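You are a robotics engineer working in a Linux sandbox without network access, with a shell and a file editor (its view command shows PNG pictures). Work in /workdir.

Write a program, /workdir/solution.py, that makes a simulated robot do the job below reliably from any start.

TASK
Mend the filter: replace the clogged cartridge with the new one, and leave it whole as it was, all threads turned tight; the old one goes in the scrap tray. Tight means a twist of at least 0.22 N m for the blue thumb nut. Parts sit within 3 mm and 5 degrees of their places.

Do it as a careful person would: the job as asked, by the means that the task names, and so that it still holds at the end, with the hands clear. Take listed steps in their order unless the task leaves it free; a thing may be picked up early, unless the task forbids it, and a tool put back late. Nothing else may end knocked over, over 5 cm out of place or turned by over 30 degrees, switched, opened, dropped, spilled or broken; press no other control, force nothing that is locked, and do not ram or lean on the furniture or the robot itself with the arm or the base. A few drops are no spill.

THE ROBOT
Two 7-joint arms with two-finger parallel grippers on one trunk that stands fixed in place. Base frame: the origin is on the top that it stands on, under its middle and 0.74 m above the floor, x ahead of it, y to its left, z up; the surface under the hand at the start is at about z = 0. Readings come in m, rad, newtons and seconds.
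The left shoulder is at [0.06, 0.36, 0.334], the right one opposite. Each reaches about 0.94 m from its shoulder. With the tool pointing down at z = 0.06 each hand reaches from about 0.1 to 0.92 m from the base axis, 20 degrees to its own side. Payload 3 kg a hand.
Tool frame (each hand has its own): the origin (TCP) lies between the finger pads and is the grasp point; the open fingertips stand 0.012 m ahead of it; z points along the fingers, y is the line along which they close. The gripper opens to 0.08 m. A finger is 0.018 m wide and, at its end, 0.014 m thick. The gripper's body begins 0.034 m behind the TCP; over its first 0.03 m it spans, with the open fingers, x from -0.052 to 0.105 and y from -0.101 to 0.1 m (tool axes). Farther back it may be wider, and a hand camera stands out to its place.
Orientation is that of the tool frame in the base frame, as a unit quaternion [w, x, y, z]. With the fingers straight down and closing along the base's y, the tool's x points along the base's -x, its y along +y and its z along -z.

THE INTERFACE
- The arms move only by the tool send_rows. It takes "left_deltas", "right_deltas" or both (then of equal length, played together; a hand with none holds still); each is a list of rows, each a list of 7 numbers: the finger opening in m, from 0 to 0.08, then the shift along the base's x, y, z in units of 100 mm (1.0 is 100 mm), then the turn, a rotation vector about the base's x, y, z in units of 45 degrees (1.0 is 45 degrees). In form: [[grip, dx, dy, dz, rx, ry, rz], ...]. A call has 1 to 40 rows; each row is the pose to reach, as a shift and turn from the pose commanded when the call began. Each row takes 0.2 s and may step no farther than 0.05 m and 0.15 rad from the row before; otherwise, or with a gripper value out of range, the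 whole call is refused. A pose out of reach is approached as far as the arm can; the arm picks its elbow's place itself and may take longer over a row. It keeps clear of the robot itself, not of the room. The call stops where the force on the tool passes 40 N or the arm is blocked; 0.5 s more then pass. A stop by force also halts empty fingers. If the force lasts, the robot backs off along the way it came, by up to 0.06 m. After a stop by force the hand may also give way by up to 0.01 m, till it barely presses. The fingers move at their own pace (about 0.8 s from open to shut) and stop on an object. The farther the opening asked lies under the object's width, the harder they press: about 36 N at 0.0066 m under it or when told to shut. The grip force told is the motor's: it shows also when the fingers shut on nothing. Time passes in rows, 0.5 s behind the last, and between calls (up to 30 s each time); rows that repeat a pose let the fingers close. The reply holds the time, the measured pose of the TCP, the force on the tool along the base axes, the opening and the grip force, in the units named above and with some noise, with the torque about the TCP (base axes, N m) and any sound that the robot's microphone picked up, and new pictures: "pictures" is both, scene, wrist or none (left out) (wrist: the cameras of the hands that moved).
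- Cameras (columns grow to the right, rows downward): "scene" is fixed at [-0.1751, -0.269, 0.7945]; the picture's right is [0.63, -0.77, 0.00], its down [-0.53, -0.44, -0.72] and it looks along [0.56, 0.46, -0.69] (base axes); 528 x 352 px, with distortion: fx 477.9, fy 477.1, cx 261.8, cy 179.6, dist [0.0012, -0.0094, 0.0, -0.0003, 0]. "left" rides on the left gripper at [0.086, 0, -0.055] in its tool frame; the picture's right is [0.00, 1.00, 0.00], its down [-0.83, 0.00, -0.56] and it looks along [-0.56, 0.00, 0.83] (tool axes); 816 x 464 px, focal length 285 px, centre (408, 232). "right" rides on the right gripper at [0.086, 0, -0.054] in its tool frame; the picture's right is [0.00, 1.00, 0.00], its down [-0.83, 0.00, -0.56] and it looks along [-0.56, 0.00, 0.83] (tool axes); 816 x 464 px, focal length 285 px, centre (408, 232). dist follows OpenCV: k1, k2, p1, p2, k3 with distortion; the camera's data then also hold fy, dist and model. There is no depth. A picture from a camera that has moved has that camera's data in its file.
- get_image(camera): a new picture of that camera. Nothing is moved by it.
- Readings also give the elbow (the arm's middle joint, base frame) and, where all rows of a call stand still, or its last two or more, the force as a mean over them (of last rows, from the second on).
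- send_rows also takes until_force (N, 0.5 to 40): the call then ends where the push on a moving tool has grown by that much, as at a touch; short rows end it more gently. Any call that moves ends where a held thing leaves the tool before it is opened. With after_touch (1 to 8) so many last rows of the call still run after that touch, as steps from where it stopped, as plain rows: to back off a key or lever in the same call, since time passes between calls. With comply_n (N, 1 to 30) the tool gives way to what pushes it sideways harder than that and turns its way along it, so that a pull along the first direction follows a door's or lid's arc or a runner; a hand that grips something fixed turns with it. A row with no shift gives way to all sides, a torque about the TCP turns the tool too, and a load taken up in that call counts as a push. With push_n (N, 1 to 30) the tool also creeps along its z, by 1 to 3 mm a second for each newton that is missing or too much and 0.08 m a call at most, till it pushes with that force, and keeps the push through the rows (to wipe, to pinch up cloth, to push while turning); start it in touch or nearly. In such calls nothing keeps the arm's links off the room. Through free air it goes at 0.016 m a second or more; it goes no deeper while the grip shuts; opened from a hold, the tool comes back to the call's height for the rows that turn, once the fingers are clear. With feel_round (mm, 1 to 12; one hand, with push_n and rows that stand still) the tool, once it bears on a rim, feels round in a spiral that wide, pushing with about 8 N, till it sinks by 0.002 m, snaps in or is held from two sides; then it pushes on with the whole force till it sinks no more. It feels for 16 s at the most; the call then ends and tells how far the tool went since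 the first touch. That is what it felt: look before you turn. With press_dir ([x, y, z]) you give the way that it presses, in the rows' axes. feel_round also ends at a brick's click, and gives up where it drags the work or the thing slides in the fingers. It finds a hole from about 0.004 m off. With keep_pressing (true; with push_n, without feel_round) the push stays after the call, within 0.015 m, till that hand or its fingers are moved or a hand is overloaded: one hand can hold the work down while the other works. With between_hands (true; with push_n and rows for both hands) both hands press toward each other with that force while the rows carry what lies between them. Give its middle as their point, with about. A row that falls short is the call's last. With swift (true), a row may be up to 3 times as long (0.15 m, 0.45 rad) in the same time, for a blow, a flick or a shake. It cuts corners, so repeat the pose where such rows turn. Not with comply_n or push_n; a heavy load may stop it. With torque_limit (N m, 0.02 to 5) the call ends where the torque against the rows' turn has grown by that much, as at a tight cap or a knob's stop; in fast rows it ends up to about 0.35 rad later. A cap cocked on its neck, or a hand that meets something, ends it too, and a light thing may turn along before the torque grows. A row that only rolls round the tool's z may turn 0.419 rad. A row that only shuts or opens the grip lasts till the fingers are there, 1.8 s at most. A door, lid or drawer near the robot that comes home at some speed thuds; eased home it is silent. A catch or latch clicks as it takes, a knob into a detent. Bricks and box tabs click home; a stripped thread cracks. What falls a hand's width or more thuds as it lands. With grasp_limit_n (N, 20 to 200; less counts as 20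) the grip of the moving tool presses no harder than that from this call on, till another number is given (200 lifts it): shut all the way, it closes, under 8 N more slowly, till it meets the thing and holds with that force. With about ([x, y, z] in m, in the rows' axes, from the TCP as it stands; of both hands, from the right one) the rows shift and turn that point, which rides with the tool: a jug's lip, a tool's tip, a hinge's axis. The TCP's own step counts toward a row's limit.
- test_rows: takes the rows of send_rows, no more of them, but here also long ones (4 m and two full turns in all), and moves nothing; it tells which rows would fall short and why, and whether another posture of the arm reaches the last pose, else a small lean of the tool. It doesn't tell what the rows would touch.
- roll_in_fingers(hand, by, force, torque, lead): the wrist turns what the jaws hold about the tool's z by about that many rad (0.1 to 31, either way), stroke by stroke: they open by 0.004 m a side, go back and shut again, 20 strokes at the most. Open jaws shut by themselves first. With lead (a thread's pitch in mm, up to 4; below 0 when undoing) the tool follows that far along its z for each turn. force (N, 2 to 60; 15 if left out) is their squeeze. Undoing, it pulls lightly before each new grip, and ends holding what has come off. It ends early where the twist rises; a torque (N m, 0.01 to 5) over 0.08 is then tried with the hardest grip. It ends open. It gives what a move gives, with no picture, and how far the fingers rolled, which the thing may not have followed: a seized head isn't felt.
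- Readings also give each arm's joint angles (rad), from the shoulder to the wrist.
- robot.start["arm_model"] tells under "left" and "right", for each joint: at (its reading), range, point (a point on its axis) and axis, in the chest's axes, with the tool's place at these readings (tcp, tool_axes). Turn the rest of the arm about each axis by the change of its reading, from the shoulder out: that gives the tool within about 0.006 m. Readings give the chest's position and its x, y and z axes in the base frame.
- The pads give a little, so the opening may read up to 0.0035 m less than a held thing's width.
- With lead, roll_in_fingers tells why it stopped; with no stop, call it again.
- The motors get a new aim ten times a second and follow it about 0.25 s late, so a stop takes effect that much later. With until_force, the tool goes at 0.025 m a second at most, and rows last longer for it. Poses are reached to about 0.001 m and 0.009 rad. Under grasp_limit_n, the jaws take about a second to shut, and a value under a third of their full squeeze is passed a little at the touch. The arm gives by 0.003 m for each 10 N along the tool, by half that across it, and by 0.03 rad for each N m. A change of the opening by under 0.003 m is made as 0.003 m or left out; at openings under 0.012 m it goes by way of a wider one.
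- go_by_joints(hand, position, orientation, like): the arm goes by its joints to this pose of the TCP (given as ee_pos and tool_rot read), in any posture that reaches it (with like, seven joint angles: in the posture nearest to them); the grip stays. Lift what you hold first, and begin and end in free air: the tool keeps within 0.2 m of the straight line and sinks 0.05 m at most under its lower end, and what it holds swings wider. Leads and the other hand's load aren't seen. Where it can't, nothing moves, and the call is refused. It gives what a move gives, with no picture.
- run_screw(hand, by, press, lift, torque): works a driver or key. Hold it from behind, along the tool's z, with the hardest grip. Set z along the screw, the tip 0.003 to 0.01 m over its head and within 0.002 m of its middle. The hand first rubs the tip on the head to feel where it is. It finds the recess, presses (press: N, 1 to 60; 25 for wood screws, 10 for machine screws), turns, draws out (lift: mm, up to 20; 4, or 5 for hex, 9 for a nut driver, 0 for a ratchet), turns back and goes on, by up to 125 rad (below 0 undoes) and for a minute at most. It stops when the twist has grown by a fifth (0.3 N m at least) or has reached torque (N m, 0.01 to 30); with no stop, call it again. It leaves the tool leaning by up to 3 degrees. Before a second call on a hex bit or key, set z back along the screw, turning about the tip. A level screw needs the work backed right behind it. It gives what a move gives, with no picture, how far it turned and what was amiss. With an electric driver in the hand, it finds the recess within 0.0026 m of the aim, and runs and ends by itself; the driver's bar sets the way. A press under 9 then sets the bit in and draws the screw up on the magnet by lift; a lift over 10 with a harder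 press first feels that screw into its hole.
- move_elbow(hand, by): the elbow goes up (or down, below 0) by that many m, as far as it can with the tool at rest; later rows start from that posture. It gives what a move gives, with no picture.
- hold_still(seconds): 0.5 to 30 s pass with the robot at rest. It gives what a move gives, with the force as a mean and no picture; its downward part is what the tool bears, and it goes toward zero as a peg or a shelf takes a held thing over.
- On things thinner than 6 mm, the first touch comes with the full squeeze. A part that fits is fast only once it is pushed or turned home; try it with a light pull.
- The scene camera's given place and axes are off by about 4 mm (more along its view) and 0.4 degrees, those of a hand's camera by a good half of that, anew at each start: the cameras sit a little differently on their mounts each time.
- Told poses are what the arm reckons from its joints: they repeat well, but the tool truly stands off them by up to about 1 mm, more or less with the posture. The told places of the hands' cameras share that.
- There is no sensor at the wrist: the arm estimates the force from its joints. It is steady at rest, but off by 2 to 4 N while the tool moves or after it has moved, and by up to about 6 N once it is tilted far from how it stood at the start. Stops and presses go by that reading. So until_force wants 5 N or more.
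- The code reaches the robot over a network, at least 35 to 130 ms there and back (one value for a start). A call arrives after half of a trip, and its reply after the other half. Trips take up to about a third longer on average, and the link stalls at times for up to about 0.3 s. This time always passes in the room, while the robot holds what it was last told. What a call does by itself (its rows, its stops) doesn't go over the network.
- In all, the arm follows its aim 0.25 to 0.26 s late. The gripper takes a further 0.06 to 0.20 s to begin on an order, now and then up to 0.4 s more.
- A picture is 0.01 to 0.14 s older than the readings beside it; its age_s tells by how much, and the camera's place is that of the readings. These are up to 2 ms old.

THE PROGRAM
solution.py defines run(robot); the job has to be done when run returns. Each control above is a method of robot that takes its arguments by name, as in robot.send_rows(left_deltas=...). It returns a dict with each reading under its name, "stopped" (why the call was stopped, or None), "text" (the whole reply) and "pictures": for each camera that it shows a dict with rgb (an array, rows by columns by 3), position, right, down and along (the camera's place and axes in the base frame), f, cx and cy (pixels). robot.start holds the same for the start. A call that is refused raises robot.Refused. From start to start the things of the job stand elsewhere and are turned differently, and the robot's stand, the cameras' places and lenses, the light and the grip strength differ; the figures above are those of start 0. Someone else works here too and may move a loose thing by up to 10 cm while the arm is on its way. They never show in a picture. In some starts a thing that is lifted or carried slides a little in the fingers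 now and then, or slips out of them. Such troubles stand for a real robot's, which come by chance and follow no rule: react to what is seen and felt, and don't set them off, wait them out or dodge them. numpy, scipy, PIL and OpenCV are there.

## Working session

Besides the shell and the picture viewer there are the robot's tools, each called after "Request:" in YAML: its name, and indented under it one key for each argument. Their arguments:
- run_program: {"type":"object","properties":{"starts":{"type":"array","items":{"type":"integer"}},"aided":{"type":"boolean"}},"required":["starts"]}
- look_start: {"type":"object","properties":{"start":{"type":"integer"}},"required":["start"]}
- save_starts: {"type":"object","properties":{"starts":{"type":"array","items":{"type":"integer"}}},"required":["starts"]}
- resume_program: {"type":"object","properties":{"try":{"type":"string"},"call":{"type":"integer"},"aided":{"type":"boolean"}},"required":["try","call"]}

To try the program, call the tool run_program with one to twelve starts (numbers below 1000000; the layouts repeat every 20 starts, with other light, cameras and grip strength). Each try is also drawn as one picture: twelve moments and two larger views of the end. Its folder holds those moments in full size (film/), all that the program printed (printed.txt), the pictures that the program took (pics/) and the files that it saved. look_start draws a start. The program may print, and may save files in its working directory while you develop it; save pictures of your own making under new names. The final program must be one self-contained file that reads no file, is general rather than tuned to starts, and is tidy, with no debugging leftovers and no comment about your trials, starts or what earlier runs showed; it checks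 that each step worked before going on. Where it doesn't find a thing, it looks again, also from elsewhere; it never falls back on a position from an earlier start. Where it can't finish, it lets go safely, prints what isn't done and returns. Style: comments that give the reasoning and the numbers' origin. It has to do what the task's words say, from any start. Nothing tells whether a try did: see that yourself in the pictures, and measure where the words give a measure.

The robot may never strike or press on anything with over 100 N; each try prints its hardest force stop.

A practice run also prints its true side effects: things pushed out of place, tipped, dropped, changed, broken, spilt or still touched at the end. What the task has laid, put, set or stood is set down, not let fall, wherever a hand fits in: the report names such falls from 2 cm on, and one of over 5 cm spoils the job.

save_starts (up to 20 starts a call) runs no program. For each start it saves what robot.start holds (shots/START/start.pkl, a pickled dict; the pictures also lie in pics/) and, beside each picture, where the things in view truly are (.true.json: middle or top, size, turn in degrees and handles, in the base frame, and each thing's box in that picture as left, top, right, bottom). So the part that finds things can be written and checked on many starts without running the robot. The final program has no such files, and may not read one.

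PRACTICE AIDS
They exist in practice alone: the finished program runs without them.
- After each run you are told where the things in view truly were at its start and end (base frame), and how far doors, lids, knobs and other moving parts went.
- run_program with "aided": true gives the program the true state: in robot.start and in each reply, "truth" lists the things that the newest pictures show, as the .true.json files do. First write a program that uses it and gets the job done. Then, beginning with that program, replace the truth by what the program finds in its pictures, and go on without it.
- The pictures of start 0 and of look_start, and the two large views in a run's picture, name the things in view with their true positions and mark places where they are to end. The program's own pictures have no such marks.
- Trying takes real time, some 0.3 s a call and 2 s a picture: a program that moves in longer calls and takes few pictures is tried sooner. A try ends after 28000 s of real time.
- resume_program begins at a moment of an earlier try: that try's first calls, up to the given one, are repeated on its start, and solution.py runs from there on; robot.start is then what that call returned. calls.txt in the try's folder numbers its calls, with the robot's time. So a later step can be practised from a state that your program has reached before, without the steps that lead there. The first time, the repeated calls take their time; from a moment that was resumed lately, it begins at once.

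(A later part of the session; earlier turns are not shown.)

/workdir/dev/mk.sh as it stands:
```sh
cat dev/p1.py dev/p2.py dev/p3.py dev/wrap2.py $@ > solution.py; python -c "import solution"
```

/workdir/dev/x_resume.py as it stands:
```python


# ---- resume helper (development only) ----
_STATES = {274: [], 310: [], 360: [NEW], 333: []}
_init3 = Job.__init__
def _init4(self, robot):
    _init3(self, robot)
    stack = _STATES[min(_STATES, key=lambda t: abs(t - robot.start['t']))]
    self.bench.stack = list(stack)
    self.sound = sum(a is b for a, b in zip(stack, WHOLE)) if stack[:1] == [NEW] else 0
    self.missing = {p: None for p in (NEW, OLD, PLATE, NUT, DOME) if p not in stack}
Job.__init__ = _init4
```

```bash
cd /workdir && sed -n 420,810p dev/p3.py
```

```text
        self.doubt = False

    def look_over(self, part):
        """Check that a loose part is where it was; else it counts as missing."""
        last = self.bench.poses[part]
        view = self.eyes.look_at(last)
        pose = track(part, view, last)
        if pose is None:
            self.missing[part] = self.bench.take(part)
        else:
            self.bench.poses[part] = right_way_up(part, [view], pose)

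    def find_missing(self):
        for part, last in list(self.missing.items()):
            self.eyes.search(part, last)
            if part in self.bench.poses:
                del self.missing[part]
        if self.missing:
            raise Lost(' and the '.join(part.name for part in self.missing) + ' cannot be found')

    # ------------------------------------------------------------ picking up and setting down
    def choose_grasp(self, part, uses, without=()):
        """The best grip, as (plan, hold), for the first use that any grip serves. A use judges a hold."""
        options = grasps(self.bench, part, self.bench.obstacles([part, *without]))
        for use in uses:
            unfit = set()
            for plan, hold in options:
                kind = tuple(hold.round(2))    # many grips differ only by a turn about the part's axis
                if kind not in unfit and use(hold):
                    return plan, hold
                unfit.add(kind)
        return None

    def can_set_down(self, part, *choice):
        """The use of setting a part down in that way."""
        return lambda hold: placement(self.bench.without(part), part, hold, *choice)

    def pick(self, part, plan, hold):
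        """Grip a part and lift it, checking on the way down that it is still there."""
        hand, arm, bench, eyes = self.hand, self.arm, self.bench, self.eyes

        def sight(view, least=SEEN):
            found = track(part, view, bench.poses[part], least)
            if found is None:
                raise Setback(f'the {part.name} is no longer where it was')
            return found

        planned = bench.poses[part]
        bench.poses[part] = sight(eyes.look_at(planned, yaw=tool_angles(plan.axes)[0]))
        tcp = plan.tcp + bench.poses[part][:3] - planned[:3]
        hand.travel(Plan(tcp, plan.axes))
        arm.jaws(gape(part))
        sightings = []
        for height, least in ((.04, SEEN), (0, .2)):    # from very near, the dome's outline is faint
            arm.lower(tcp + height * UP)
            sightings.append(sight(eyes.look(), least))
        seen = in_tool(np.mean(sightings, 0), arm.tcp, arm.axes)
        seen[3:] *= np.sign(seen[3:] @ hold[3:])    # of two like ends, the plan says which is the top
        hand.grip(part, seen)
        bench.take(part)
        arm.rise(arm.aim[2] + .01, step=.004)
        hand.rise_clear()

    def choose_spot(self, keep_clear):
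        """Where the held part goes: the clogged cartridge into the tray, and upright if the hold allows."""
        part, hold = self.hand.part, self.hand.hold
        for into_tray in (True, False) if part is OLD else (False,):
            for stance in (UPRIGHT, LYING, UPTURNED):
                for keep in (keep_clear, ()):
                    if plan := placement(self.bench, part, hold, stance, into_tray, keep):
                        return plan, into_tray
        self.bench.spoilt.append(self.hand.origin)    # held so, it fits nowhere else: it goes back for another grip
        return self.hand.origin, False

    def set_down(self, keep_clear=()):
        """Set the held part down, and let go only at the touch."""
        hand, bench, part = self.hand, self.bench, self.hand.part
        for _ in range(3):    # till neither the hold nor the tray has changed on the way
            plan, into_tray = self.choose_spot(keep_clear)
            hand.travel(plan)
            hold, tray = hand.hold, bench.tray
            view = self.eyes.check_hold()
            if into_tray:
                self.eyes.find_tray(view)
            if end_shift(part, hand.hold, hold) < .003 and np.hypot(*(bench.tray - tray)[:2]) < .008:
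                break
        hand.travel(plan)
        hand.touch_down(plan)
        bench.poses[part] = bench.resting(part, hand.let_go())
        self.look_over(part)

    def bring_within_grip(self, part, uses):
        """No grip of a part serves these uses. Stand it up, turn it over, move it or clear round it."""
        bench, uses = self.bench, [*uses, self.can_set_down(part), is_upturned, self.can_set_down(part, LYING)]
        if grasp := self.choose_grasp(part, uses):
            self.pick(part, *grasp)
            return self.turn_over() if is_upturned(grasp[1]) else self.set_down()
        if self.drags < MOST_DRAGS and (way := drag_plan(bench, part)):
            return self.drag(part, *way)
        for other in (other for other in bench.loose_parts() if other is not part):
            freed = self.choose_grasp(part, uses, without=[other]) or drag_plan(bench.without(other), part)
            aside = [self.can_set_down(other, stance) for stance in (UPRIGHT, LYING)]
            if freed and (grasp := self.choose_grasp(other, aside)):
                self.pick(other, *grasp)
                return self.set_down(keep_clear=[footprint(freed[0])])
        raise Lost(f'{part.name} cannot be gripped')

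    def drag(self, part, plan, shift):
        """Draw a part into the open under the finger tips, which hold on it better than the board does."""
        hand, arm, strokes = self.hand, self.arm, int(np.linalg.norm(shift) / .03) + 1
        self.drags += 1
        self.missing[part] = self.bench.take(part) + np.r_[shift, 0, 0, 0]
        hand.travel(plan)
        arm.jaws(SHUT)
        if arm.move(plan.tcp - .008 * UP, step=.005, until_force=6):
            for _ in range(strokes):
                arm.move(arm.aim + shift / strokes, step=.004, push_n=6, press_dir=[0, 0, -1])
                if arm.tcp[2] < plan.tcp[2] - .015:    # deeper than the board's edge: the tips have run off it
                    break
        hand.rise_clear()

    def turn_over(self):
        """Hand the upturned part to the left hand, which takes it by its top and stands it on the board."""
        hand, helper, part = self.hand, self.helper, self.hand.part
        hand.travel(Plan(MEETING, DOWN))
        self.eyes.check_hold()
        # The part's top is turned to the left. The right fingers close from above and below it,
        # the left ones from before and behind, so they pass each other.
        upturning = tool_axes(0., wrap(upright_tilt(hand.hold) + np.pi))
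        hand.arm.go(MEETING, Rotation.from_rotvec([np.pi / 2, 0, 0]).as_matrix() @ upturning, rest=1)
        pose, axes = hand.pose(), tool_axes(np.pi / 2, np.pi / 2)
        tcp = pose[:3] + (part.height / 2 - part.depth) * pose[3:]
        helper.arm.go(np.array([.44, .36, MEETING[2]]))
        helper.arm.grip = gape(part)
        helper.arm.go(tcp + .08 * pose[3:], axes)
        helper.arm.go(tcp, step=.005, until_force=10)
        helper.grip(part, in_tool(pose, helper.arm.tcp, helper.arm.axes))
        hand.let_go()
        self.helper_sets_down()

    def helper_sets_down(self):
        hand, helper, part = self.hand, self.helper, self.helper.part
        if np.linalg.norm(hand.arm.tcp - helper.arm.tcp) < .15:
            hand.arm.go(hand.arm.aim - [0, .1, 0], step=.02)
        hand.arm.go(np.array([PARKED[0], self.bench.rightmost(), PARKED[2]]), DOWN)
        helper.arm.go(np.r_[helper.arm.aim[:2], MEETING[2]], DOWN)
        plan = placement(self.bench, part, helper.hold, side='left')
        if plan is None:
            raise Setback(f'there is no room for the {part.name}')
        helper.travel(plan)
        helper.touch_down(plan)
        self.missing[part] = helper.let_go()
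        self.park_helper()

    # ------------------------------------------------------------ taking the filter apart
    def take_off(self, part):
        """Take the top part off the rod and stand it on the board."""
        if part is OLD:
            return self.scrap()
        if part is NUT:
            self.unscrew()
        elif grasp := self.choose_grasp(part, [self.can_set_down(part)]):
            self.pick(part, *grasp)
        else:
            raise Lost(f'{part.name} cannot be gripped')
        # The tall dome must leave the hand room to set the flat plate down.
        spot = PLATE in self.bench.stack and placement(self.bench, PLATE, np.r_[0, 0, PLATE.height / 2, -UP])
        self.set_down(keep_clear=[footprint(spot)] if part is DOME and spot else ())

    def scrap(self):
        self.eyes.find_tray(self.eyes.look_at(self.bench.tray, .26))
        uses = [self.can_set_down(OLD, stance, True) for stance in (UPRIGHT, LYING)]
        grasp = self.choose_grasp(OLD, uses)
        if grasp is None:
            return self.bring_within_grip(OLD, uses)
        self.pick(OLD, *grasp)
        self.set_down()

    def inspect(self, part, yaw=0.):
        """See how a part sits on the rod. Returns how far it is above its seat."""
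        bench, eyes = self.bench, self.eyes
        view = eyes.look_at(bench.head, .215, yaw)
        eyes.find_head(view)
        pose = eyes.on_rod(part, view)
        if pose is None:
            self.missing[part] = bench.take(part)
            raise Setback(f'the {part.name} is not on the rod')
        bench.poses[part] = pose
        return pose[2] - part.height / 2 - part.seat

    def reach_nut(self, wrist):
        """Bring the open fingers round the nut on the rod, with the wrist at that angle.
        Returns how far the nut is above its seat."""
        arm, bench = self.arm, self.bench
        gap = self.inspect(NUT, bearing(bench.head) - wrist)
        tcp = np.r_[bench.head[:2], NUT.seat + gap + NUT.height - NUT.depth]
        arm.go(np.r_[tcp[:2], arm.aim[2]])
        arm.roll(arm.wrist - wrist)
        arm.jaws(.05)
        arm.lower_exactly(tcp)
        if track(NUT, self.eyes.look(), bench.poses[NUT]) is None:
            raise Setback('the thumb nut is no longer where it was')
        return gap

    def unscrew(self):
        """Undo the nut stroke by stroke, following its thread, and lift it off once it is free."""
        hand, arm = self.hand, self.arm
        foot = NUT.seat + self.reach_nut(WRIST_STOPS[1] - .28)
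        for _ in range(12):
            arm.jaws(0.)
            arm.roll(STROKE, STROKE_RISE)
            foot += STROKE_RISE
            if foot > THREAD_START - .0007:
                # While the thread holds, the arm gives to a pull of 4 mm: that takes 13 N,
                # and the filter weighs 18 N.
                before = arm.tcp[2]
                arm.rise(arm.aim[2] + .004, rest=1)
                if arm.tcp[2] - before > .0022 and arm.force[2] > -8:
                    hand.grip(NUT, np.r_[0, 0, NUT.height / 2 - NUT.depth, -UP])
                    self.bench.take(NUT)
                    return hand.rise_clear()
                arm.rise(arm.aim[2] - .004)
            arm.jaws(.046)
            arm.roll(-STROKE)
        raise Setback('the thumb nut does not come off')

    # ------------------------------------------------------------ building it up again
    def put_on(self, part):
        grasp = self.choose_grasp(part, [fits_over_rod])
        if grasp is None:
            return self.bring_within_grip(part, [fits_over_rod])
        self.pick(part, *grasp)
        if not (self.thread_on() or self.thread_on()):
            raise Setback(f'the {part.name} does not go down the rod')
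        self.bench.stack.append(part)
        self.bench.poses[part] = np.r_[self.hand.let_go()[:3], UP]

    def thread_on(self):
        """Lower the held part over the rod. Returns whether it got all the way down."""
        hand, arm, bench, part = self.hand, self.arm, self.bench, self.hand.part
        seat = THREAD_START if part is NUT else part.seat

        def on_rod(foot, yaw):
            return hand.carrying(np.r_[bench.head[:2], foot], yaw)

        room = bench.room(*on_rod(seat, YAWS), slack(part), bench.obstacles(at_rod=True))
        yaw = YAWS[np.argmax(np.minimum(room, AMPLE_ROOM) - .004 * np.abs(YAWS))]
        hand.travel(on_rod(seat, yaw))
        place, quality = refine([self.eyes.check_hold()], self.eyes.head_as_seen(), bench.head, (.002, .002, .02))
        if quality < SEEN or not fits_over_rod(hand.hold):
            raise Setback(f'the filter has moved, or the {part.name} has turned in the fingers')
        bench.move_head(place)
        # The tight places: the rod's tip for the flat parts, the last 25 mm for the long ones.
        long = is_long(part)
        arm.go(*on_rod(ROD_TOP + .012, yaw), step=.005)
        arm.lower_exactly(on_rod(seat + .028 if long else ROD_TOP + .003, yaw).tcp)
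        if self.sink(seat) < .0015:
            return True
        self.eyes.check_hold()    # a part that has slid in the fingers only seems to be caught
        return self.peck(seat) if long else hand.foot_height() - seat < .005 or self.feel(seat)

    def sink(self, seat):
        """Go down gently to the touch. Returns how far the held part's foot is still above its seat."""
        gap = self.hand.foot_height() - seat
        self.arm.move(self.arm.aim - (gap + .004) * UP, step=.0015, until_force=6)
        return self.hand.foot_height() - seat

    def feel(self, seat):
        """The rod's tip and the step under its thread catch a flat part 10 mm or more above its seat.
        A steady push mostly slides it off them. Else it feels round, which may drag the filter a little."""
        still = np.zeros((4, 3))
        for spiral in ({}, {'feel_round': 3}) * 3:
            self.arm.send(still, still, push_n=6, press_dir=[0, 0, -1], **spiral)
            if self.hand.foot_height() - seat < .005 or self.sink(seat) < .005:
                return True
        return False

    def peck(self, seat):
        """A long part would swing in the fingers if it were rubbed round. It is lifted off
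        where it catches, and tried again a little to the side."""
        hand, arm, part = self.hand, self.arm, self.hand.part
        shifts = np.vstack([radius * plan_axes(np.arange(count) * 2 * np.pi / count)[0]
                            for radius, count in ((.0011, 6), (.0022, 9))])
        gap = hand.foot_height() - seat
        for _ in range(3):    # the dome can catch at the rod's tip, the cup's rim and the rod's step
            if gap < .0015:
                return True
            caught, start = gap, Plan(arm.aim + .002 * UP, arm.aim_axes)
            # At the cup's rim the dome's top is on the rod already: only its foot may go sideways.
            at_rim = part is DOME and .004 < gap < .012
            top = in_base(hand.hold, *start)[:3] + part.height / 2 * UP
            for shift in shifts:
                swing = Rotation.from_rotvec(np.cross(shift, UP) / part.height * at_rim).as_matrix()
                arm.go(arm.aim + .002 * UP)
                arm.go(top + swing @ (start.tcp - top) if at_rim else start.tcp + shift, swing @ start.axes)
                gap = self.sink(seat)
                if gap < max(caught - .0015, .0015):
                    break
            else:
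                break
        return gap < .0035    # so near its seat, the look that follows decides

    def finish(self, part):
        """Make sure that the part on top of the rod sits right; the nut is screwed tight first."""
        if part is NUT:
            self.screw_down()
        gap = self.inspect(part)
        if gap < (.002 if part in (DOME, NUT) else .003):    # the dome can catch only 3 mm above its seat
            return True
        print(f'The {part.name} sits {gap * 1000:.1f} mm too high, so it comes off again.')
        self.sound -= part is NUT    # the dome under it is in doubt too
        return False

    def screw_down(self):
        arm, wound_back = self.arm, WRIST_STOPS[0] + .3
        gap = self.reach_nut(wound_back)
        seated = arm.aim - gap * UP
        for _ in range(16):
            arm.jaws(0.)
            # The torque stop comes late in fast strokes, so the last 2.8 mm are turned at half speed.
            pace, limit = (.41, .5) if gap > .0028 else (.2, .3)
            sinking, wrist = STROKE_RISE * (gap > -.0005), arm.wrist
            stopped = arm.roll(-STROKE, -sinking, pace, torque_limit=limit)
            gap -= sinking * (arm.wrist - wrist) / STROKE
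            arm.jaws(.046)
            if stopped:
                arm.go(seated + gap * UP, tool_axes(tool_angles(arm.axes)[0]))
                if self.tighten():
                    return
            arm.roll(arm.wrist - wound_back)
        raise Setback('the thumb nut does not draw tight')

    def tighten(self):
        """A moving arm's torque reading is rough, so the twist is tried in small steps, each read at
        rest: from that reading, and from the tool's lag behind its aim, which is 0.03 rad for each N m."""
        arm, twists = self.arm, [0]
        arm.roll(arm.wrist + 1.)
        arm.jaws(0.)
        while len(twists) < 14 and min(twists[-2:]) < TIGHT and twists[-1] < .65:
            arm.roll(-np.radians(4))
            lag = Rotation.from_matrix(arm.axes @ arm.aim_axes.T).as_rotvec()[2]
            twists.append((lag / .03 + arm.torque[2]) / 2)
        arm.jaws(.046)
        if twists[-1] >= TIGHT:
            print(f'The thumb nut is tight, at about {twists[-1]:.2f} N m.')
        return twists[-1] >= TIGHT

    def leave(self, hand):
        """End with an empty hand, clear of the work. A part that is still held is set down first,
        if need be wherever it first bears."""
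        arm = hand.arm
        hand.note_loss()
        if hand.part:
            with suppress(Setback):
                self.set_down() if hand is self.hand else self.helper_sets_down()
        if hand.part:
            with suppress(Setback):
                arm.move(arm.aim * [1, 1, 0], step=.005, until_force=6)
            hand.let_go()
        if arm.grip == 0:
            arm.jaws(arm.opening + .012)
        arm.rise(max(arm.aim[2], .3), step=.02)


def is_upturned(hold):
    return hold[5] > .7


def run(robot):
    job, done = Job(robot), False
    try:
        done = job.run()
    except Lost as why:
        print(f'The {why}.')
    for hand in (job.helper, job.hand):
        try:
            job.leave(hand)
        except Setback as why:
            print(f'The {hand.arm.side} hand could not get clear: {why}.')
    if done:
        print('The filter is mended, and the clogged cartridge is in the tray.')
    else:
        undone = [f'fitting the {part.name}' for part in WHOLE[job.sound:]]
        undone += [] if job.bench.in_tray(OLD) else ['scrapping the clogged cartridge']
        print('Not done:', ', '.join(undone))
```

```bash
cd /workdir && cat dev/wrap2.py; time timeout 550 python dev/t1.py 2>&1 | tail -30; ls runs | tail -20
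```

```text
# ---- development wrapper (never part of the final file) ----
import pickle as _pk, time as _tm, traceback as _tb, sys as _sys, builtins as _b
_run = run
_T0 = _tm.time()
DEV = {'truth': {}, 'n': 0, 'state': {}, 'log': None, 'calls': 0, 'job': None}
_SHORT = {'blue thumb nut': 'nut', 'filter dome': 'dome', 'pressure plate': 'plate', 'clogged cartridge': 'old', 'new cartridge': 'new', 'filter head': 'head', 'scrap tray': 'tray', 'filter board': 'board'}
def LOG(*a):
    if DEV['log'] is None: DEV['log'] = open('log.txt', 'w')
    _b.print(*a, file=DEV['log'], flush=True)
def print(*a):
    LOG('PRINT', *a); t = ' '.join(map(str, a)); DEV.setdefault('said', []).append(t[:40])
    if DEV['said'].count(t[:40]) <= 3: _b.print(f"#{DEV['calls']}", t.split('; the commanded')[0])
def _who(depth):
    fr = _sys._getframe(depth); who = []
    while fr and fr.f_code.co_name not in ('run', 'step'):
        who.append(fr.f_code.co_name); fr = fr.f_back
    return who
_refine = refine
def refine(views, model, guess, spread, *a, **k):
    x, q = _refine(views, model, guess, spread, *a, **k); w = _who(2)
    if w and w[0] not in ('<listcomp>', 'best_fit', 'candidates'):
        LOG(f"      fit {'<'.join(w[:3])} q={q:.2f} x={np.round(x[:3] * 1000, 1).tolist()} {np.round(x[3:], 3).tolist()} d={np.round((x - guess)[:3] * 1000, 1).tolist()}")
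    return x, q
_best = best_fit
def best_fit(views, model, guesses, spread):
    x, q = _best(views, model, guesses, spread)
    if x is not None: LOG(f"      best {'<'.join(_who(2)[:3])} q={q:.2f} x={np.round(x[:3] * 1000, 1).tolist()} {np.round(x[3:], 3).tolist()} d={np.round((x - guesses[0])[:3] * 1000, 1).tolist()}")
    return x, q
_init = Job.__init__
def _init2(self, robot): _init(self, robot); DEV['job'] = self
Job.__init__ = _init2
def _snapshot():
    j = DEV['job']
    if j is None: return None
    b = j.bench
    return dict(board=b.board, tray=b.tray, head=b.head, stack=[p.name for p in b.stack], poses={p.name: v.copy() for p, v in b.poses.items()}, mount=j.eyes.mount, held=j.hand.part and j.hand.part.name, hold=j.hand.hold, sound=j.sound, missing={p.name: v for p, v in j.missing.items()}, grip=j.arm.grip)
class _Spy:
    def __init__(s, robot):
        s.r = robot; s.start = robot.start; s.Refused = robot.Refused; s.told = {}
        s.eat(robot.start)
    def eat(s, r):
        DEV['state'].update({k: v for k, v in r.items() if k not in ('pictures', 'arm_model', 'truth')})
        out = []
        for t in r.get('truth', []) or []:
            n = _SHORT.get(t['name'])
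            if n and 'centre' in t:
                DEV['truth'][n] = t
                o = s.told.get(n)
                if o is not None and (np.abs(np.array(o['centre']) - t['centre']).max() > .0015 or abs(o['tilt'] - t['tilt']) > 1.5 or (n in ('head', 'tray') and abs(o['yaw'] - t['yaw']) > 1.5)):
                    out.append(f"{n}={t['centre']} tilt {t['tilt']} yaw {t['yaw']}"); s.told[n] = t
                elif o is None: s.told[n] = t
        return out
    def __getattr__(s, name):
        f = getattr(s.r, name)
        def call(**kw):
            who = [w for w in _who(2) if w not in ('send', 'move', 'look')]
            try: r = f(**kw)
            except s.Refused as e:
                print('   REFUSED', name, e); raise
            DEV['calls'] += 1
            ch = s.eat(r); S = DEV['state']
            if name == 'get_image':
                DEV['n'] += 1; cam = kw['camera']
                _pk.dump({'pic': r['pictures'][cam], 'r': dict(S), 'truth': dict(DEV['truth']), 'cam': cam, 'call': DEV['calls'], 'job': _snapshot()}, open(f"shot_{DEV['n']:03d}_{'-'.join(who[:3])}.pkl", 'wb'))
                LOG(f"  #{DEV['calls']} shot {DEV['n']} {'<'.join(who[:4])}", *(['||'] + ch if ch else []))
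                return r
            h = 'left' if 'left_deltas' in kw or kw.get('hand') == 'left' else 'right'
            ex = [l.split('; the commanded')[0] for l in r['text'].split('\n') if not l.startswith(('left_', 'right_', 'chest', 't:', 'stops so far', 'head pan', 'left joints', 'right joints'))]
            q = S[h + '_joint angles']
            LOG(f"  #{DEV['calls']} t={S['t']:.0f}/{_tm.time() - _T0:.0f} {h[0]} {'<'.join(who[:4])} p={np.round(np.array(S[h + '_ee_pos']) * 1000, 1).tolist()} F={[float(f) for f in S[h + '_contact_force']]} Tz={S[h + '_torque'][2]} w={S[h + '_gripper_width']} q4={q[3]:.2f} q7={q[6]:.2f} q3={q[2]:.1f} ey={S[h + '_elbow'][1]:.2f}", *ex, *(['||'] + ch if ch else []))
            return r
        return call
def run(robot):
    try: _run(_Spy(robot))
    except Exception: print('CRASH', _tb.format_exc()[-900:])
    _b.print(f"t={DEV['state']['t']:.0f} real={_tm.time() - _T0:.0f} calls={DEV['calls']}")
0 [0.29 0.21] (0.23,0.07 30/0) 0/0(0.41,0.29 0/0) 0/0(0.41,0.07 0/0) 0/38(0.32,0.43 -60/38) | 0/38>0[32] 0/0>0[74] 0/0>0[69] 30/0>0[93] 3.8
1 [0.4  0.08] (0.27,0.08 2/0) 0/0(0.41,-0.09 2/0) 0/0(0.27,-0.03 2/0) 0/38(0.36,0.28 -13/38) | -45/38>0[56] 0/0>0[74] 0/0>0[69] 0/0>0[93] 3.4
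2 [ 0.33 -0.08] (0.42,0.08 93/0) 0/0(0.33,0.08 3/0) 0/0(0.47,-0.19 -12/0) 0/38(0.36,0.22 3/38) | 0/38>0[56] 0/0>0[74] 0/0>0[69] 90/0>0[93] 2.9
3 [0.41 0.19] (0.29,0.20 -3/0) 0/0(0.32,-0.07 -3/0) 0/0(0.30,0.10 12/0) 0/38(0.37,0.40 -123/38) | 0/38>0[56] 45/0>0[74] 0/0>0[69] 0/0>0[93] 4.0
4 [0.31 0.07] (0.44,-0.04 15/0) 0/0(0.43,0.12 -15/0) 0/0(0.26,-0.10 105/0) 0/38(0.36,0.27 -30/38) | 0/38>0[41] 30/0>0[74] -15/0>0[69] 15/0>0[93] 3.4
5 [0.37 0.02] (0.34,-0.17 -1/0) 0/0(0.45,-0.09 -16/0) 0/0(0.27,-0.09 44/0) 0/38(0.37,0.20 -1/38) | 0/38>0[25] 45/0>0[69] -15/0>0[69] 0/0>0[93] 2.7
6 [0.39 0.  ] (0.27,-0.00 2/0) 0/0(0.40,-0.15 2/0) 0/0(0.28,-0.11 2/0) 0/38(0.35,0.21 2/38) | -30/38>0[54] 0/0>0[74] 0/0>0[69] 0/0>0[93] 2.5
7 [0.34 0.01] (0.28,-0.08 45/0) 0/0(0.46,-0.08 0/0) 0/0(0.35,-0.15 45/0) 0/38(0.37,0.20 0/38) | 0/38>0[32] 45/0>0[74] 0/0>0[69] 45/0>0[93] 3.3
8 [0.37 0.02] (0.27,0.08 -12/0) 0/0(0.29,-0.12 3/0) 0/0(0.47,-0.14 -12/0) 0/38(0.35,0.28 -12/38) | 0/38>0[56] 0/0>0[74] 0/0>0[69] -15/0>0[93] 3.0
9 [0.32 0.07] (0.43,-0.07 3/0) 0/0(0.44,0.12 -12/0) 0/0(0.29,-0.09 33/0) 0/38(0.36,0.28 -27/38) | 0/38>0[41] 30/0>0[74] -15/0>0[69] 0/0>0[93] 3.6
10 [0.33 0.05] (0.45,-0.09 0/0) 0/0(0.29,-0.09 -15/0) 0/0(0.46,-0.22 15/0) 0/38(0.37,0.27 0/38) | -15/38>0[56] 0/0>0[74] -15/0>0[69] 0/0>0[93] 3.2
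11 [0.31 0.01] (0.41,-0.13 0/0) 0/0(0.43,-0.04 15/0) 0/0(0.31,-0.15 75/0) 0/38(0.37,0.20 0/38) | 0/38>0[39] 75/0>0[74] 15/0>0[69] 0/0>0[93] 3.4
12 [ 0.38 -0.08] (0.27,0.01 -12/0) 0/0(0.45,0.06 3/0) 0/0(0.28,-0.11 3/0) 0/38(0.36,0.19 33/38) | 0/38>0[32] 15/0>0[74] 0/0>0[69] -15/0>0[93] 2.5
13 [ 0.33 -0.11] (0.39,-0.31 19/0) 0/0(0.43,0.02 4/0) 0/0(0.26,0.04 94/0) 0/38(0.35,0.18 4/38) | 0/38>0[31] 90/0>0[74] 0/0>0[69] -15/0>0[93] 3.1
14 [ 0.35 -0.02] (0.48,-0.12 17/0) 0/0(0.33,-0.18 2/0) 0/0(0.47,0.11 2/0) 0/38(0.37,0.22 2/38) | 0/38>0[56] 0/0>0[74] 0/0>0[69] 0/0>0[93] 2.8
15 [ 0.35 -0.06] (0.26,0.03 -16/0) 0/0(0.44,0.06 14/0) 0/0(0.26,0.11 44/0) 0/38(0.36,0.22 -1/38) | 0/38>0[26] 45/0>0[74] 15/0>0[69] -15/0>0[93] 2.5
16 [0.36 0.14] (0.23,0.14 0/0) 0/0(0.24,0.05 0/0) 0/0(0.41,-0.08 15/0) 0/38(0.32,0.41 -45/38) | -15/38>0[56] 0/0>0[74] 0/0>0[69] 0/0>0[93] 3.4
17 [0.4  0.07] (0.28,0.07 1/0) 0/0(0.41,-0.08 1/0) 0/0(0.29,-0.05 1/0) 0/38(0.35,0.30 -14/38) | -15/38>0[49] 0/0>0[74] 0/0>0[69] 0/0>0[93] 3.7
18 [0.36 0.08] (0.26,-0.04 28/0) 0/0(0.28,0.17 -2/0) 0/0(0.40,-0.09 -17/0) 0/38(0.37,0.28 -17/38) | 0/38>0[55] -15/0>0[63] -15/0>0[69] 30/0>0[93] 3.2
19 [0.33 0.  ] (0.35,-0.20 1/0) 0/0(0.42,0.13 1/0) 0/0(0.43,-0.08 136/0) 0/38(0.36,0.28 -44/38) | 0/38>0[27] 135/0>0[74] 0/0>0[69] 0/0>0[93] 3.2
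022_start105
022_start106
022_start107
022_start108
022_start109
022_start110
022_start111
023_start107
023_start111
024_start111
025_start111
026_start111
027_start111
028_start0
029_start3
030_start1
030_start4
031_start107
032_start69
033_start70
real	1m4.033s
user	1m10.833s
sys	0m0.619s
```

```bash
cd /workdir && grep -n "#32[0-9] \|#18[5-9] \|#16[0-2] " runs/021_start73/log.txt runs/021_start69/log.txt runs/021_start60/log.txt | grep -v "shot" | grep "start73.*#32\|start69.*#18\|start60.*#16" | cut -c1-230; sed -i 's/_STATES = {274: \[\], 310: \[\], 360: \[NEW\], 333: \[\]}/_STATES = {274: [], 310: [], 360: [NEW], 333: [], 616: []}/' dev/x_resume.py; sh dev/mk.sh dev/x_resume.py
```

```text
runs/021_start73/log.txt:452:  #320 t=610/666 r _send2<go<travel<look_at p=[473.2, 134.4, 210.1] F=[-1.1, 2.4, -1.8] Tz=-0.16 w=0.0799 q4=1.76 q7=0.24
runs/021_start73/log.txt:454:  #322 t=614/669 r _send2<go<travel<look_at p=[472.9, 134.3, 209.8] F=[-0.1, 2.4, -0.7] Tz=-0.06 w=0.0799 q4=1.77 q7=-1.34
runs/021_start73/log.txt:459:  #324 t=615/671 l _send2<go<rise<leave p=[360.2, 680.4, 319.3] F=[-1.2, 1.9, 0.7] Tz=-0.08 w=0.0799 q4=2.38 q7=-0.21
runs/021_start73/log.txt:460:  #325 t=616/672 r _send2<go<rise<leave p=[472.8, 134.5, 300.3] F=[-1.0, 2.2, -2.1] Tz=-0.12 w=0.0799 q4=1.69 q7=-1.28
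runs/021_start69/log.txt:270:  #185 t=310/427 r _send2<go<travel<look_at p=[359.9, 285.3, 259.5] F=[-1.4, 0.7, -2.5] Tz=0.13 w=0.0796 q4=1.40 q7=0.77
runs/021_start69/log.txt:274:  #187 t=311/428 l _send2<go<rise<leave p=[360.3, 679.7, 320.2] F=[-0.1, -1.0, 0.5] Tz=-0.03 w=0.08 q4=2.44 q7=-0.66
runs/021_start69/log.txt:275:  #188 t=312/429 r _send2<go<rise<leave p=[360.0, 284.7, 299.8] F=[-0.5, 1.0, -0.8] Tz=-0.19 w=0.0796 q4=1.34 q7=0.79
runs/021_start60/log.txt:222:  #160 t=275/406 l _send2<go<rise<leave p=[359.8, 680.1, 320.1] F=[-1.9, -0.9, -1.5] Tz=0.02 w=0.08 q4=2.44 q7=-0.71
runs/021_start60/log.txt:223:  #161 t=276/406 r _send2<go<rise<leave p=[279.1, 325.8, 299.8] F=[0.0, -0.7, -0.4] Tz=0.03 w=0.08 q4=1.30 q7=0.23
```

Request:
resume_program:
  try: "021_start69"
  call: 188
  aided: true

```text
start 69: the program ran to its end; ended at 895 s after 337 calls; force stops 0; side effects: none; picture: runs/034_start69/film.png
truly, at the start (base frame, m): filter head middle [0.32, 0.072, 0.092], turned -78.0 degrees; new cartridge middle [0.39, -0.228, 0.048], turned -117.0 degrees; pressure plate middle [0.32, 0.072, 0.143], turned -78.0 degrees; filter dome middle [0.32, 0.072, 0.108], turned -78.0 degrees; blue thumb nut middle [0.32, 0.072, 0.164], turned -78.0 degrees; clogged cartridge middle [0.32, 0.072, 0.098], turned -78.0 degrees; scrap tray top [0.362, 0.285, 0.013], turned 93.0 degrees; filter leaflet middle [0.636, -0.18, 0.133], turned -90.0 degrees; scrap tray middle [0.362, 0.285, 0.024], turned -87.0 degrees; filter board middle [0.373, 0.06, 0.005], turned -87.0 degrees
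truly, at the end (base frame, m): filter head middle [0.32, 0.072, 0.092], turned -78.0 degrees; new cartridge middle [0.321, 0.072, 0.098], turned -120.0 degrees; pressure plate middle [0.32, 0.073, 0.143], turned 63.0 degrees; filter dome middle [0.32, 0.073, 0.107], turned -63.0 degrees; blue thumb nut middle [0.32, 0.072, 0.164], turned -125.0 degrees; clogged cartridge middle [0.36, 0.284, 0.034], turned -88.0 degrees; scrap tray top [0.362, 0.286, 0.013], turned 92.0 degrees; scrap tray middle [0.362, 0.286, 0.024], turned -88.0 degrees; folded orange t-shirt middle [0.351, 0.74, 0.031], turned -89.0 degrees; folded orange t-shirt middle [0.361, 0.744, 0.01], turned -91.0 degrees; filter board middle [0.373, 0.06, 0.005], turned -87.0 degrees; orange t-shirt middle [0.104, 0.784, 0.036], its own corners (two of the hem, then the upper outer ends) [[0.025, 0.78, 0.005], [0.097, 0.788, 0.005], [0.153, 0.686, 0.005], [0.049, 0.861, 0.005]], the middle of its top edge [0.188, 0.761, 0.009], 20% lying open; black peg middle [0.607, 0.69, 0.008], turned -82.0 degrees; teal peg middle [0.607, 0.755, 0.008], turned -96.0 degrees; white wash basket middle [0.101, 0.775, 0.04], turned -90.0 degrees; peg tin middle [0.606, 0.85, 0.028], turned 90.0 degrees
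#133 Setback: the fingers are empty.
#161 Setback: the fingers are empty.
#191 Setback: the fingers are empty.
#328 The thumb nut is tight, at about 0.57 N m.
#337 The filter is mended, and the clogged cartridge is in the tray.
t=895 real=576 calls=337
```

```bash
cd /workdir && grep -n "PRINT\|||" runs/034_start69/log.txt | cut -c1-330 | head -80
```

```text
109:  #70 t=455/119 r drag<bring_within_grip<scrap p=[287.5, 193.8, 62.8] F=[-0.2, 0.4, 7.4] Tz=-0.03 w=0.0038 q4=1.79 q7=0.08 q3=0.4 ey=-0.14 || old=[0.309, 0.195, 0.029] tilt 90 yaw -91.0
110:  #71 t=456/122 r drag<bring_within_grip<scrap p=[272.7, 193.7, 62.4] F=[1.6, -0.5, 5.5] Tz=0.04 w=0.0036 q4=1.81 q7=0.11 q3=0.4 ey=-0.14 || old=[0.294, 0.195, 0.029] tilt 90 yaw -91.0
135:  #90 t=492/156 r go<rise<pick<scrap p=[266.4, 195.5, 38.8] F=[0.0, 0.9, -2.7] Tz=-0.23 w=0.0395 q4=2.05 q7=1.57 q3=0.1 ey=-0.13 || old=[0.294, 0.195, 0.039] tilt 90 yaw -91.0
136:  #91 t=495/159 r go<rise<rise_clear<pick p=[266.6, 195.2, 209.1] F=[-1.4, 1.3, -1.8] Tz=-0.22 w=0.0395 q4=2.07 q7=1.43 q3=0.2 ey=-0.21 || old=[0.294, 0.194, 0.209] tilt 90 yaw -91.0
137:  #92 t=496/161 r go<travel<set_down<scrap p=[333.1, 283.3, 208.0] F=[0.5, -1.5, -0.9] Tz=-0.26 w=0.0395 q4=1.61 q7=1.33 q3=0.2 ey=-0.15 || old=[0.36, 0.284, 0.208] tilt 91 yaw -92.0
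144:  #95 t=505/173 r touch_down<set_down<scrap p=[333.0, 283.4, 43.6] F=[0.2, 0.2, -0.4] Tz=-0.06 w=0.0395 q4=1.60 q7=1.41 q3=0.1 ey=-0.10 || old=[0.36, 0.284, 0.044] tilt 91 yaw -91.0
145:  #96 t=507/176 r touch_down<set_down<scrap p=[333.0, 284.1, 33.2] F=[-0.6, -0.5, 0.3] Tz=-0.02 w=0.0395 q4=1.59 q7=1.41 q3=0.1 ey=-0.10 stopped in row 9 (right hand): the force on the tool changed by as much as was asked || old=[0.36, 0.285, 0.033] tilt 91 yaw -91.0
163:  #110 t=528/194 r go<rise<pick<put_on p=[390.0, -227.3, 96.2] F=[1.2, 0.2, -2.8] Tz=-0.23 w=0.0401 q4=2.42 q7=0.10 q3=-0.2 ey=-0.30 || new=[0.39, -0.227, 0.058] tilt 0 yaw -117.0
164:  #111 t=530/196 r go<rise<rise_clear<pick p=[390.1, -226.6, 266.2] F=[0.6, 1.1, -2.1] Tz=-0.12 w=0.0401 q4=2.33 q7=0.23 q3=-0.2 ey=-0.35 || new=[0.39, -0.227, 0.228] tilt 0 yaw -117.0
165:  #112 t=533/199 r go<travel<thread_on<put_on p=[318.5, 73.1, 265.4] F=[1.3, -0.8, -2.9] Tz=-0.22 w=0.0401 q4=2.00 q7=0.68 q3=0.1 ey=-0.26 || new=[0.319, 0.073, 0.228] tilt 0 yaw -117.0
171:  #114 t=534/201 r go<thread_on<put_on p=[319.3, 71.8, 262.9] F=[1.2, 0.1, -1.9] Tz=-0.11 w=0.0401 q4=2.00 q7=0.67 q3=0.1 ey=-0.26 || new=[0.319, 0.072, 0.225] tilt 1 yaw -117.0
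172:  #115 t=538/206 r go<lower<lower_exactly<thread_on p=[319.3, 72.3, 171.5] F=[0.4, 0.9, 1.4] Tz=-0.05 w=0.0401 q4=2.05 q7=0.59 q3=0.1 ey=-0.23 || new=[0.319, 0.072, 0.133] tilt 0 yaw -117.0
173:  #116 t=539/207 r go<lower_exactly<thread_on<put_on p=[319.2, 71.9, 167.8] F=[0.9, 1.7, -1.3] Tz=-0.02 w=0.0401 q4=2.06 q7=0.59 q3=0.1 ey=-0.23 || new=[0.32, 0.072, 0.13] tilt 0 yaw -117.0
174:  #117 t=541/209 r go<lower_exactly<thread_on<put_on p=[319.1, 71.5, 164.0] F=[1.1, 1.6, -1.0] Tz=-0.07 w=0.0401 q4=2.06 q7=0.58 q3=0.1 ey=-0.22 || new=[0.319, 0.072, 0.126] tilt 0 yaw -117.0
175:  #118 t=546/215 r sink<thread_on<put_on p=[319.1, 72.3, 136.1] F=[-0.3, 0.5, 0.9] Tz=0.16 w=0.0401 q4=2.06 q7=0.57 q3=0.1 ey=-0.21 stopped in row 22 (right hand): the force on the tool changed by as much as was asked || new=[0.32, 0.072, 0.098] tilt 0 yaw -117.0
194:  #132 t=567/232 r go<rise<pick<put_on p=[390.1, -70.7, 31.7] F=[-0.9, 2.1, -2.4] Tz=-0.32 w=0.0363 q4=2.56 q7=-1.17 q3=-0.0 ey=-0.23 || plate=[0.39, -0.071, 0.025] tilt 0 yaw 27.0
195:  #133 t=570/234 r go<rise<rise_clear<pick p=[389.4, -70.9, 202.3] F=[0.2, 0.8, -2.0] Tz=-0.32 w=0.0 q4=2.58 q7=-1.10 q3=-0.1 ey=-0.33 heard: thud stopped in row 9 (right hand): the held thing left the tool || plate=[0.388, -0.072, 0.016] tilt 0 yaw 42.0
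196:PRINT Setback: the fingers are empty.
240:  #161 t=610/266 r go<rise<rise_clear<pick p=[388.1, -71.8, 60.1] F=[0.3, 2.4, -1.1] Tz=-0.25 w=0.0 q4=2.59 q7=-1.16 q3=-0.1 ey=-0.24 stopped in row 2 (right hand): the held thing left the tool || plate=[0.4, -0.067, 0.015] tilt 0 yaw 37.0
241:PRINT Setback: the fingers are empty.
285:  #189 t=652/298 r go<rise<pick<put_on p=[399.9, -67.0, 32.5] F=[-0.6, 1.3, -0.7] Tz=-0.14 w=0.0346 q4=2.53 q7=-1.19 q3=-0.1 ey=-0.22 || plate=[0.4, -0.068, 0.025] tilt 0 yaw 37.0
286:  #190 t=654/301 r go<rise<rise_clear<pick p=[399.8, -67.4, 202.2] F=[1.1, 1.7, 0.1] Tz=-0.29 w=0.0346 q4=2.54 q7=-1.11 q3=-0.1 ey=-0.33 || plate=[0.4, -0.068, 0.191] tilt 0 yaw 38.0
287:  #191 t=656/302 r go<travel<thread_on<put_on p=[380.6, -32.8, 202.0] F=[0.5, 0.2, -0.4] Tz=-0.09 w=0.0 q4=2.51 q7=-0.58 q3=-0.0 ey=-0.31 heard: thud stopped in row 4 (right hand): the held thing left the tool || plate=[0.385, -0.045, 0.015] tilt 0 yaw 20.0
288:PRINT Setback: the fingers are empty.
331:  #218 t=699/335 r go<rise<pick<put_on p=[385.1, -44.3, 34.6] F=[0.8, 2.6, -3.8] Tz=-0.22 w=0.0346 q4=2.43 q7=0.74 q3=0.1 ey=-0.24 || plate=[0.385, -0.044, 0.025] tilt 0 yaw 21.0
332:  #219 t=701/338 r go<rise<rise_clear<pick p=[384.5, -44.0, 204.6] F=[-0.2, 1.9, -2.5] Tz=-0.11 w=0.0346 q4=2.48 q7=1.05 q3=0.1 ey=-0.32 || plate=[0.385, -0.044, 0.195] tilt 0 yaw 21.0
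333:  #220 t=703/340 r go<travel<thread_on<put_on p=[318.7, 72.5, 204.5] F=[1.4, 0.3, -1.1] Tz=0.0 w=0.0346 q4=2.19 q7=0.75 q3=0.2 ey=-0.26 || plate=[0.319, 0.072, 0.195] tilt 0 yaw 66.0
339:  #222 t=704/342 r go<thread_on<put_on p=[319.5, 72.6, 200.5] F=[-0.7, 1.2, 0.6] Tz=0.08 w=0.0346 q4=2.18 q7=0.74 q3=0.2 ey=-0.26 || plate=[0.32, 0.073, 0.191] tilt 0 yaw 66.0
341:  #224 t=706/344 r go<lower_exactly<thread_on<put_on p=[318.7, 72.3, 195.6] F=[0.9, 1.9, 0.3] Tz=0.19 w=0.0346 q4=2.19 q7=0.74 q3=0.2 ey=-0.26 || plate=[0.319, 0.072, 0.186] tilt 0 yaw 66.0
342:  #225 t=708/345 r go<lower_exactly<thread_on<put_on p=[320.1, 71.7, 191.7] F=[0.7, 1.3, -0.1] Tz=0.23 w=0.0346 q4=2.19 q7=0.74 q3=0.2 ey=-0.25 || plate=[0.32, 0.071, 0.182] tilt 0 yaw 66.0
343:  #226 t=712/350 r sink<thread_on<put_on p=[320.0, 71.9, 169.5] F=[1.0, -0.7, 0.4] Tz=0.0 w=0.0346 q4=2.20 q7=0.73 q3=0.2 ey=-0.25 stopped in row 17 (right hand): the force on the tool changed by as much as was asked || plate=[0.32, 0.072, 0.16] tilt 0 yaw 66.0
348:  #228 t=713/354 r feel<thread_on<put_on p=[320.0, 71.7, 165.9] F=[0.8, 1.0, 0.8] Tz=0.08 w=0.0346 q4=2.20 q7=0.73 q3=0.2 ey=-0.24 || plate=[0.32, 0.072, 0.156] tilt 0 yaw 66.0
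349:  #229 t=716/359 r sink<feel<thread_on<put_on p=[320.0, 71.9, 152.5] F=[0.1, 2.2, -0.1] Tz=0.01 w=0.0346 q4=2.20 q7=0.72 q3=0.2 ey=-0.24 stopped in row 12 (right hand): the force on the tool changed by as much as was asked || plate=[0.32, 0.072, 0.143] tilt 0 yaw 66.0
368:  #243 t=733/375 r go<rise<pick<put_on p=[449.5, 160.4, 106.1] F=[0.1, 2.3, -2.1] Tz=-0.08 w=0.0576 q4=1.82 q7=1.01 q3=0.2 ey=-0.18 || dome=[0.45, 0.16, 0.068] tilt 0 yaw -63.0
369:  #244 t=735/377 r go<rise<rise_clear<pick p=[449.0, 160.0, 275.9] F=[-0.9, -0.1, -2.7] Tz=-0.09 w=0.0576 q4=1.74 q7=0.98 q3=0.2 ey=-0.22 || dome=[0.45, 0.16, 0.238] tilt 0 yaw -63.0
370:  #245 t=737/379 r go<travel<thread_on<put_on p=[318.2, 72.3, 275.3] F=[-0.6, 1.8, -1.1] Tz=-0.09 w=0.0576 q4=2.30 q7=1.01 q3=0.3 ey=-0.30 || dome=[0.319, 0.072, 0.237] tilt 0 yaw -63.0
376:  #247 t=738/381 r go<thread_on<put_on p=[318.4, 72.4, 272.4] F=[0.1, 1.0, -0.9] Tz=-0.06 w=0.0576 q4=2.31 q7=1.01 q3=0.3 ey=-0.30 || dome=[0.319, 0.072, 0.234] tilt 0 yaw -63.0
377:  #248 t=742/385 r go<lower<lower_exactly<thread_on p=[318.3, 72.8, 181.1] F=[0.5, 1.0, 0.3] Tz=-0.08 w=0.0576 q4=2.38 q7=1.06 q3=0.3 ey=-0.27 || dome=[0.319, 0.073, 0.143] tilt 0 yaw -63.0
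378:  #249 t=744/386 r go<lower_exactly<thread_on<put_on p=[318.1, 72.7, 177.3] F=[0.7, 1.4, 0.8] Tz=-0.03 w=0.0576 q4=2.38 q7=1.06 q3=0.3 ey=-0.27 || dome=[0.319, 0.073, 0.139] tilt 0 yaw -63.0
379:  #250 t=745/387 r go<lower_exactly<thread_on<put_on p=[318.8, 72.7, 173.1] F=[-1.1, 1.6, -0.5] Tz=-0.11 w=0.0576 q4=2.38 q7=1.07 q3=0.3 ey=-0.26 || dome=[0.319, 0.073, 0.135] tilt 0 yaw -63.0
380:  #251 t=750/393 r sink<thread_on<put_on p=[319.3, 73.1, 146.0] F=[-0.1, 0.9, 1.7] Tz=0.0 w=0.0576 q4=2.39 q7=1.09 q3=0.3 ey=-0.25 stopped in row 22 (right hand): the force on the tool changed by as much as was asked || dome=[0.32, 0.073, 0.108] tilt 0 yaw -63.0
399:  #265 t=768/405 r go<rise<pick<put_on p=[282.7, -88.8, 33.2] F=[0.9, -0.1, -2.2] Tz=-0.15 w=0.0348 q4=2.83 q7=0.48 q3=0.0 ey=-0.24 || nut=[0.283, -0.089, 0.028] tilt 0 yaw -68.0
400:  #266 t=771/407 r go<rise<rise_clear<pick p=[283.0, -88.8, 202.2] F=[0.3, 1.3, -1.9] Tz=-0.17 w=0.0348 q4=2.85 q7=0.30 q3=0.1 ey=-0.38 || nut=[0.283, -0.089, 0.197] tilt 0 yaw -68.0
401:  #267 t=773/409 r go<travel<thread_on<put_on p=[320.7, 73.1, 202.2] F=[-1.4, 0.1, -1.6] Tz=-0.12 w=0.0344 q4=2.36 q7=1.04 q3=0.3 ey=-0.28 || nut=[0.321, 0.073, 0.197] tilt 0 yaw -101.0
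407:  #269 t=774/411 r go<thread_on<put_on p=[319.8, 72.7, 198.5] F=[-1.1, 0.9, -0.7] Tz=0.02 w=0.0344 q4=2.37 q7=1.04 q3=0.3 ey=-0.27 || nut=[0.32, 0.073, 0.193] tilt 0 yaw -101.0
409:  #271 t=776/412 r go<lower_exactly<thread_on<put_on p=[320.1, 73.1, 193.4] F=[-0.2, 1.1, -1.5] Tz=-0.03 w=0.0344 q4=2.37 q7=1.06 q3=0.3 ey=-0.27 || nut=[0.32, 0.073, 0.188] tilt 0 yaw -102.0
410:  #272 t=777/413 r go<lower_exactly<thread_on<put_on p=[320.1, 73.2, 189.5] F=[-0.2, 1.3, -0.5] Tz=-0.09 w=0.0344 q4=2.37 q7=1.07 q3=0.3 ey=-0.27 || nut=[0.32, 0.073, 0.184] tilt 0 yaw -102.0
411:  #273 t=778/415 r sink<thread_on<put_on p=[320.0, 73.3, 186.9] F=[-1.0, 0.3, 0.7] Tz=-0.13 w=0.0344 q4=2.37 q7=1.07 q3=0.3 ey=-0.27 stopped in row 4 (right hand): the force on the tool changed by as much as was asked || nut=[0.32, 0.073, 0.181] tilt 0 yaw -102.0
416:  #275 t=780/418 r feel<thread_on<put_on p=[319.8, 73.1, 181.3] F=[0.5, 1.8, 0.6] Tz=-0.18 w=0.0344 q4=2.37 q7=1.08 q3=0.3 ey=-0.27 || nut=[0.32, 0.073, 0.176] tilt 0 yaw -102.0
417:  #276 t=782/420 r sink<feel<thread_on<put_on p=[319.6, 72.4, 177.2] F=[1.2, 0.9, 0.2] Tz=-0.17 w=0.0344 q4=2.37 q7=1.08 q3=0.3 ey=-0.26 stopped in row 5 (right hand): the force on the tool changed by as much as was asked || nut=[0.32, 0.072, 0.171] tilt 0 yaw -102.0
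438:  #294 t=813/455 r roll<screw_down<finish p=[319.6, 72.5, 175.4] F=[0.3, 1.2, -1.5] Tz=0.03 w=0.0329 q4=2.38 q7=1.89 q3=0.2 ey=-0.26 || nut=[0.32, 0.072, 0.169] tilt 0 yaw 19.0
446:  #302 t=832/481 r roll<screw_down<finish p=[319.5, 72.5, 173.2] F=[-0.5, 0.7, -0.8] Tz=-0.02 w=0.035 q4=2.38 q7=1.88 q3=0.2 ey=-0.26 || nut=[0.32, 0.072, 0.167] tilt 0 yaw 138.0
454:  #310 t=853/517 r roll<screw_down<finish p=[319.4, 72.8, 171.5] F=[0.7, 1.6, -1.1] Tz=-0.15 w=0.035 q4=2.38 q7=1.90 q3=0.1 ey=-0.26 || nut=[0.32, 0.072, 0.165] tilt 0 yaw -101.0
473:PRINT The thumb nut is tight, at about 0.57 N m.
487:PRINT The filter is mended, and the clogged cartridge is in the tray.
```

Request:
resume_program:
  try: "021_start73"
  call: 325
  aided: true

```text
start 73: the program ran to its end; ended at 1092 s after 222 calls; force stops 0; side effects: wf clogged was dropped, not set down; picture: runs/035_start73/film.png
truly, at the start (base frame, m): filter head middle [0.334, -0.111, 0.092], turned -103.0 degrees; new cartridge middle [0.472, -0.257, 0.048], turned 12.0 degrees; pressure plate middle [0.334, -0.111, 0.143], turned -103.0 degrees; filter dome middle [0.334, -0.111, 0.108], turned -103.0 degrees; blue thumb nut middle [0.334, -0.111, 0.164], turned -103.0 degrees; clogged cartridge middle [0.334, -0.111, 0.098], turned -103.0 degrees; scrap tray top [0.351, 0.177, 0.013], turned 94.0 degrees; filter leaflet middle [0.64, -0.267, 0.133], turned -91.0 degrees; scrap tray middle [0.351, 0.177, 0.024], turned -86.0 degrees; filter board middle [0.367, -0.048, 0.005], turned -86.0 degrees
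truly, at the end (base frame, m): filter head middle [0.334, -0.112, 0.092], turned -103.0 degrees; new cartridge middle [0.472, -0.257, 0.048], turned 12.0 degrees; pressure plate middle [0.265, 0.03, 0.015], turned -118.0 degrees; filter dome middle [0.397, 0.037, 0.058], turned -102.0 degrees; blue thumb nut middle [0.385, -0.315, 0.017], turned -76.0 degrees; clogged cartridge middle [0.399, 0.109, 0.058], turned -178.0 degrees; scrap tray top [0.351, 0.176, 0.013], turned 94.0 degrees; folded orange t-shirt middle [0.351, 0.64, 0.031], turned -89.0 degrees; filter board middle [0.367, -0.048, 0.005], turned -86.0 degrees; folded orange t-shirt middle [0.361, 0.644, 0.01], turned -91.0 degrees; scrap tray middle [0.351, 0.176, 0.024], turned -86.0 degrees; orange t-shirt middle [0.104, 0.684, 0.036], its own corners (two of the hem, then the upper outer ends) [[0.025, 0.68, 0.005], [0.097, 0.688, 0.005], [0.153, 0.586, 0.005], [0.049, 0.761, 0.005]], the middle of its top edge [0.188, 0.661, 0.009], 20% lying open; peg tin middle [0.606, 0.75, 0.028], turned 90.0 degrees; white wash basket middle [0.101, 0.675, 0.04], turned -90.0 degrees; teal peg middle [0.607, 0.655, 0.008], turned -96.0 degrees; black peg middle [0.607, 0.59, 0.008], turned -82.0 degrees
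#220 The clogged cartridge cannot be found.
#222 Not done: fitting the new cartridge, fitting the pressure plate, fitting the dome, fitting the thumb nut, scrapping the clogged cartridge
t=1092 real=793 calls=222
```

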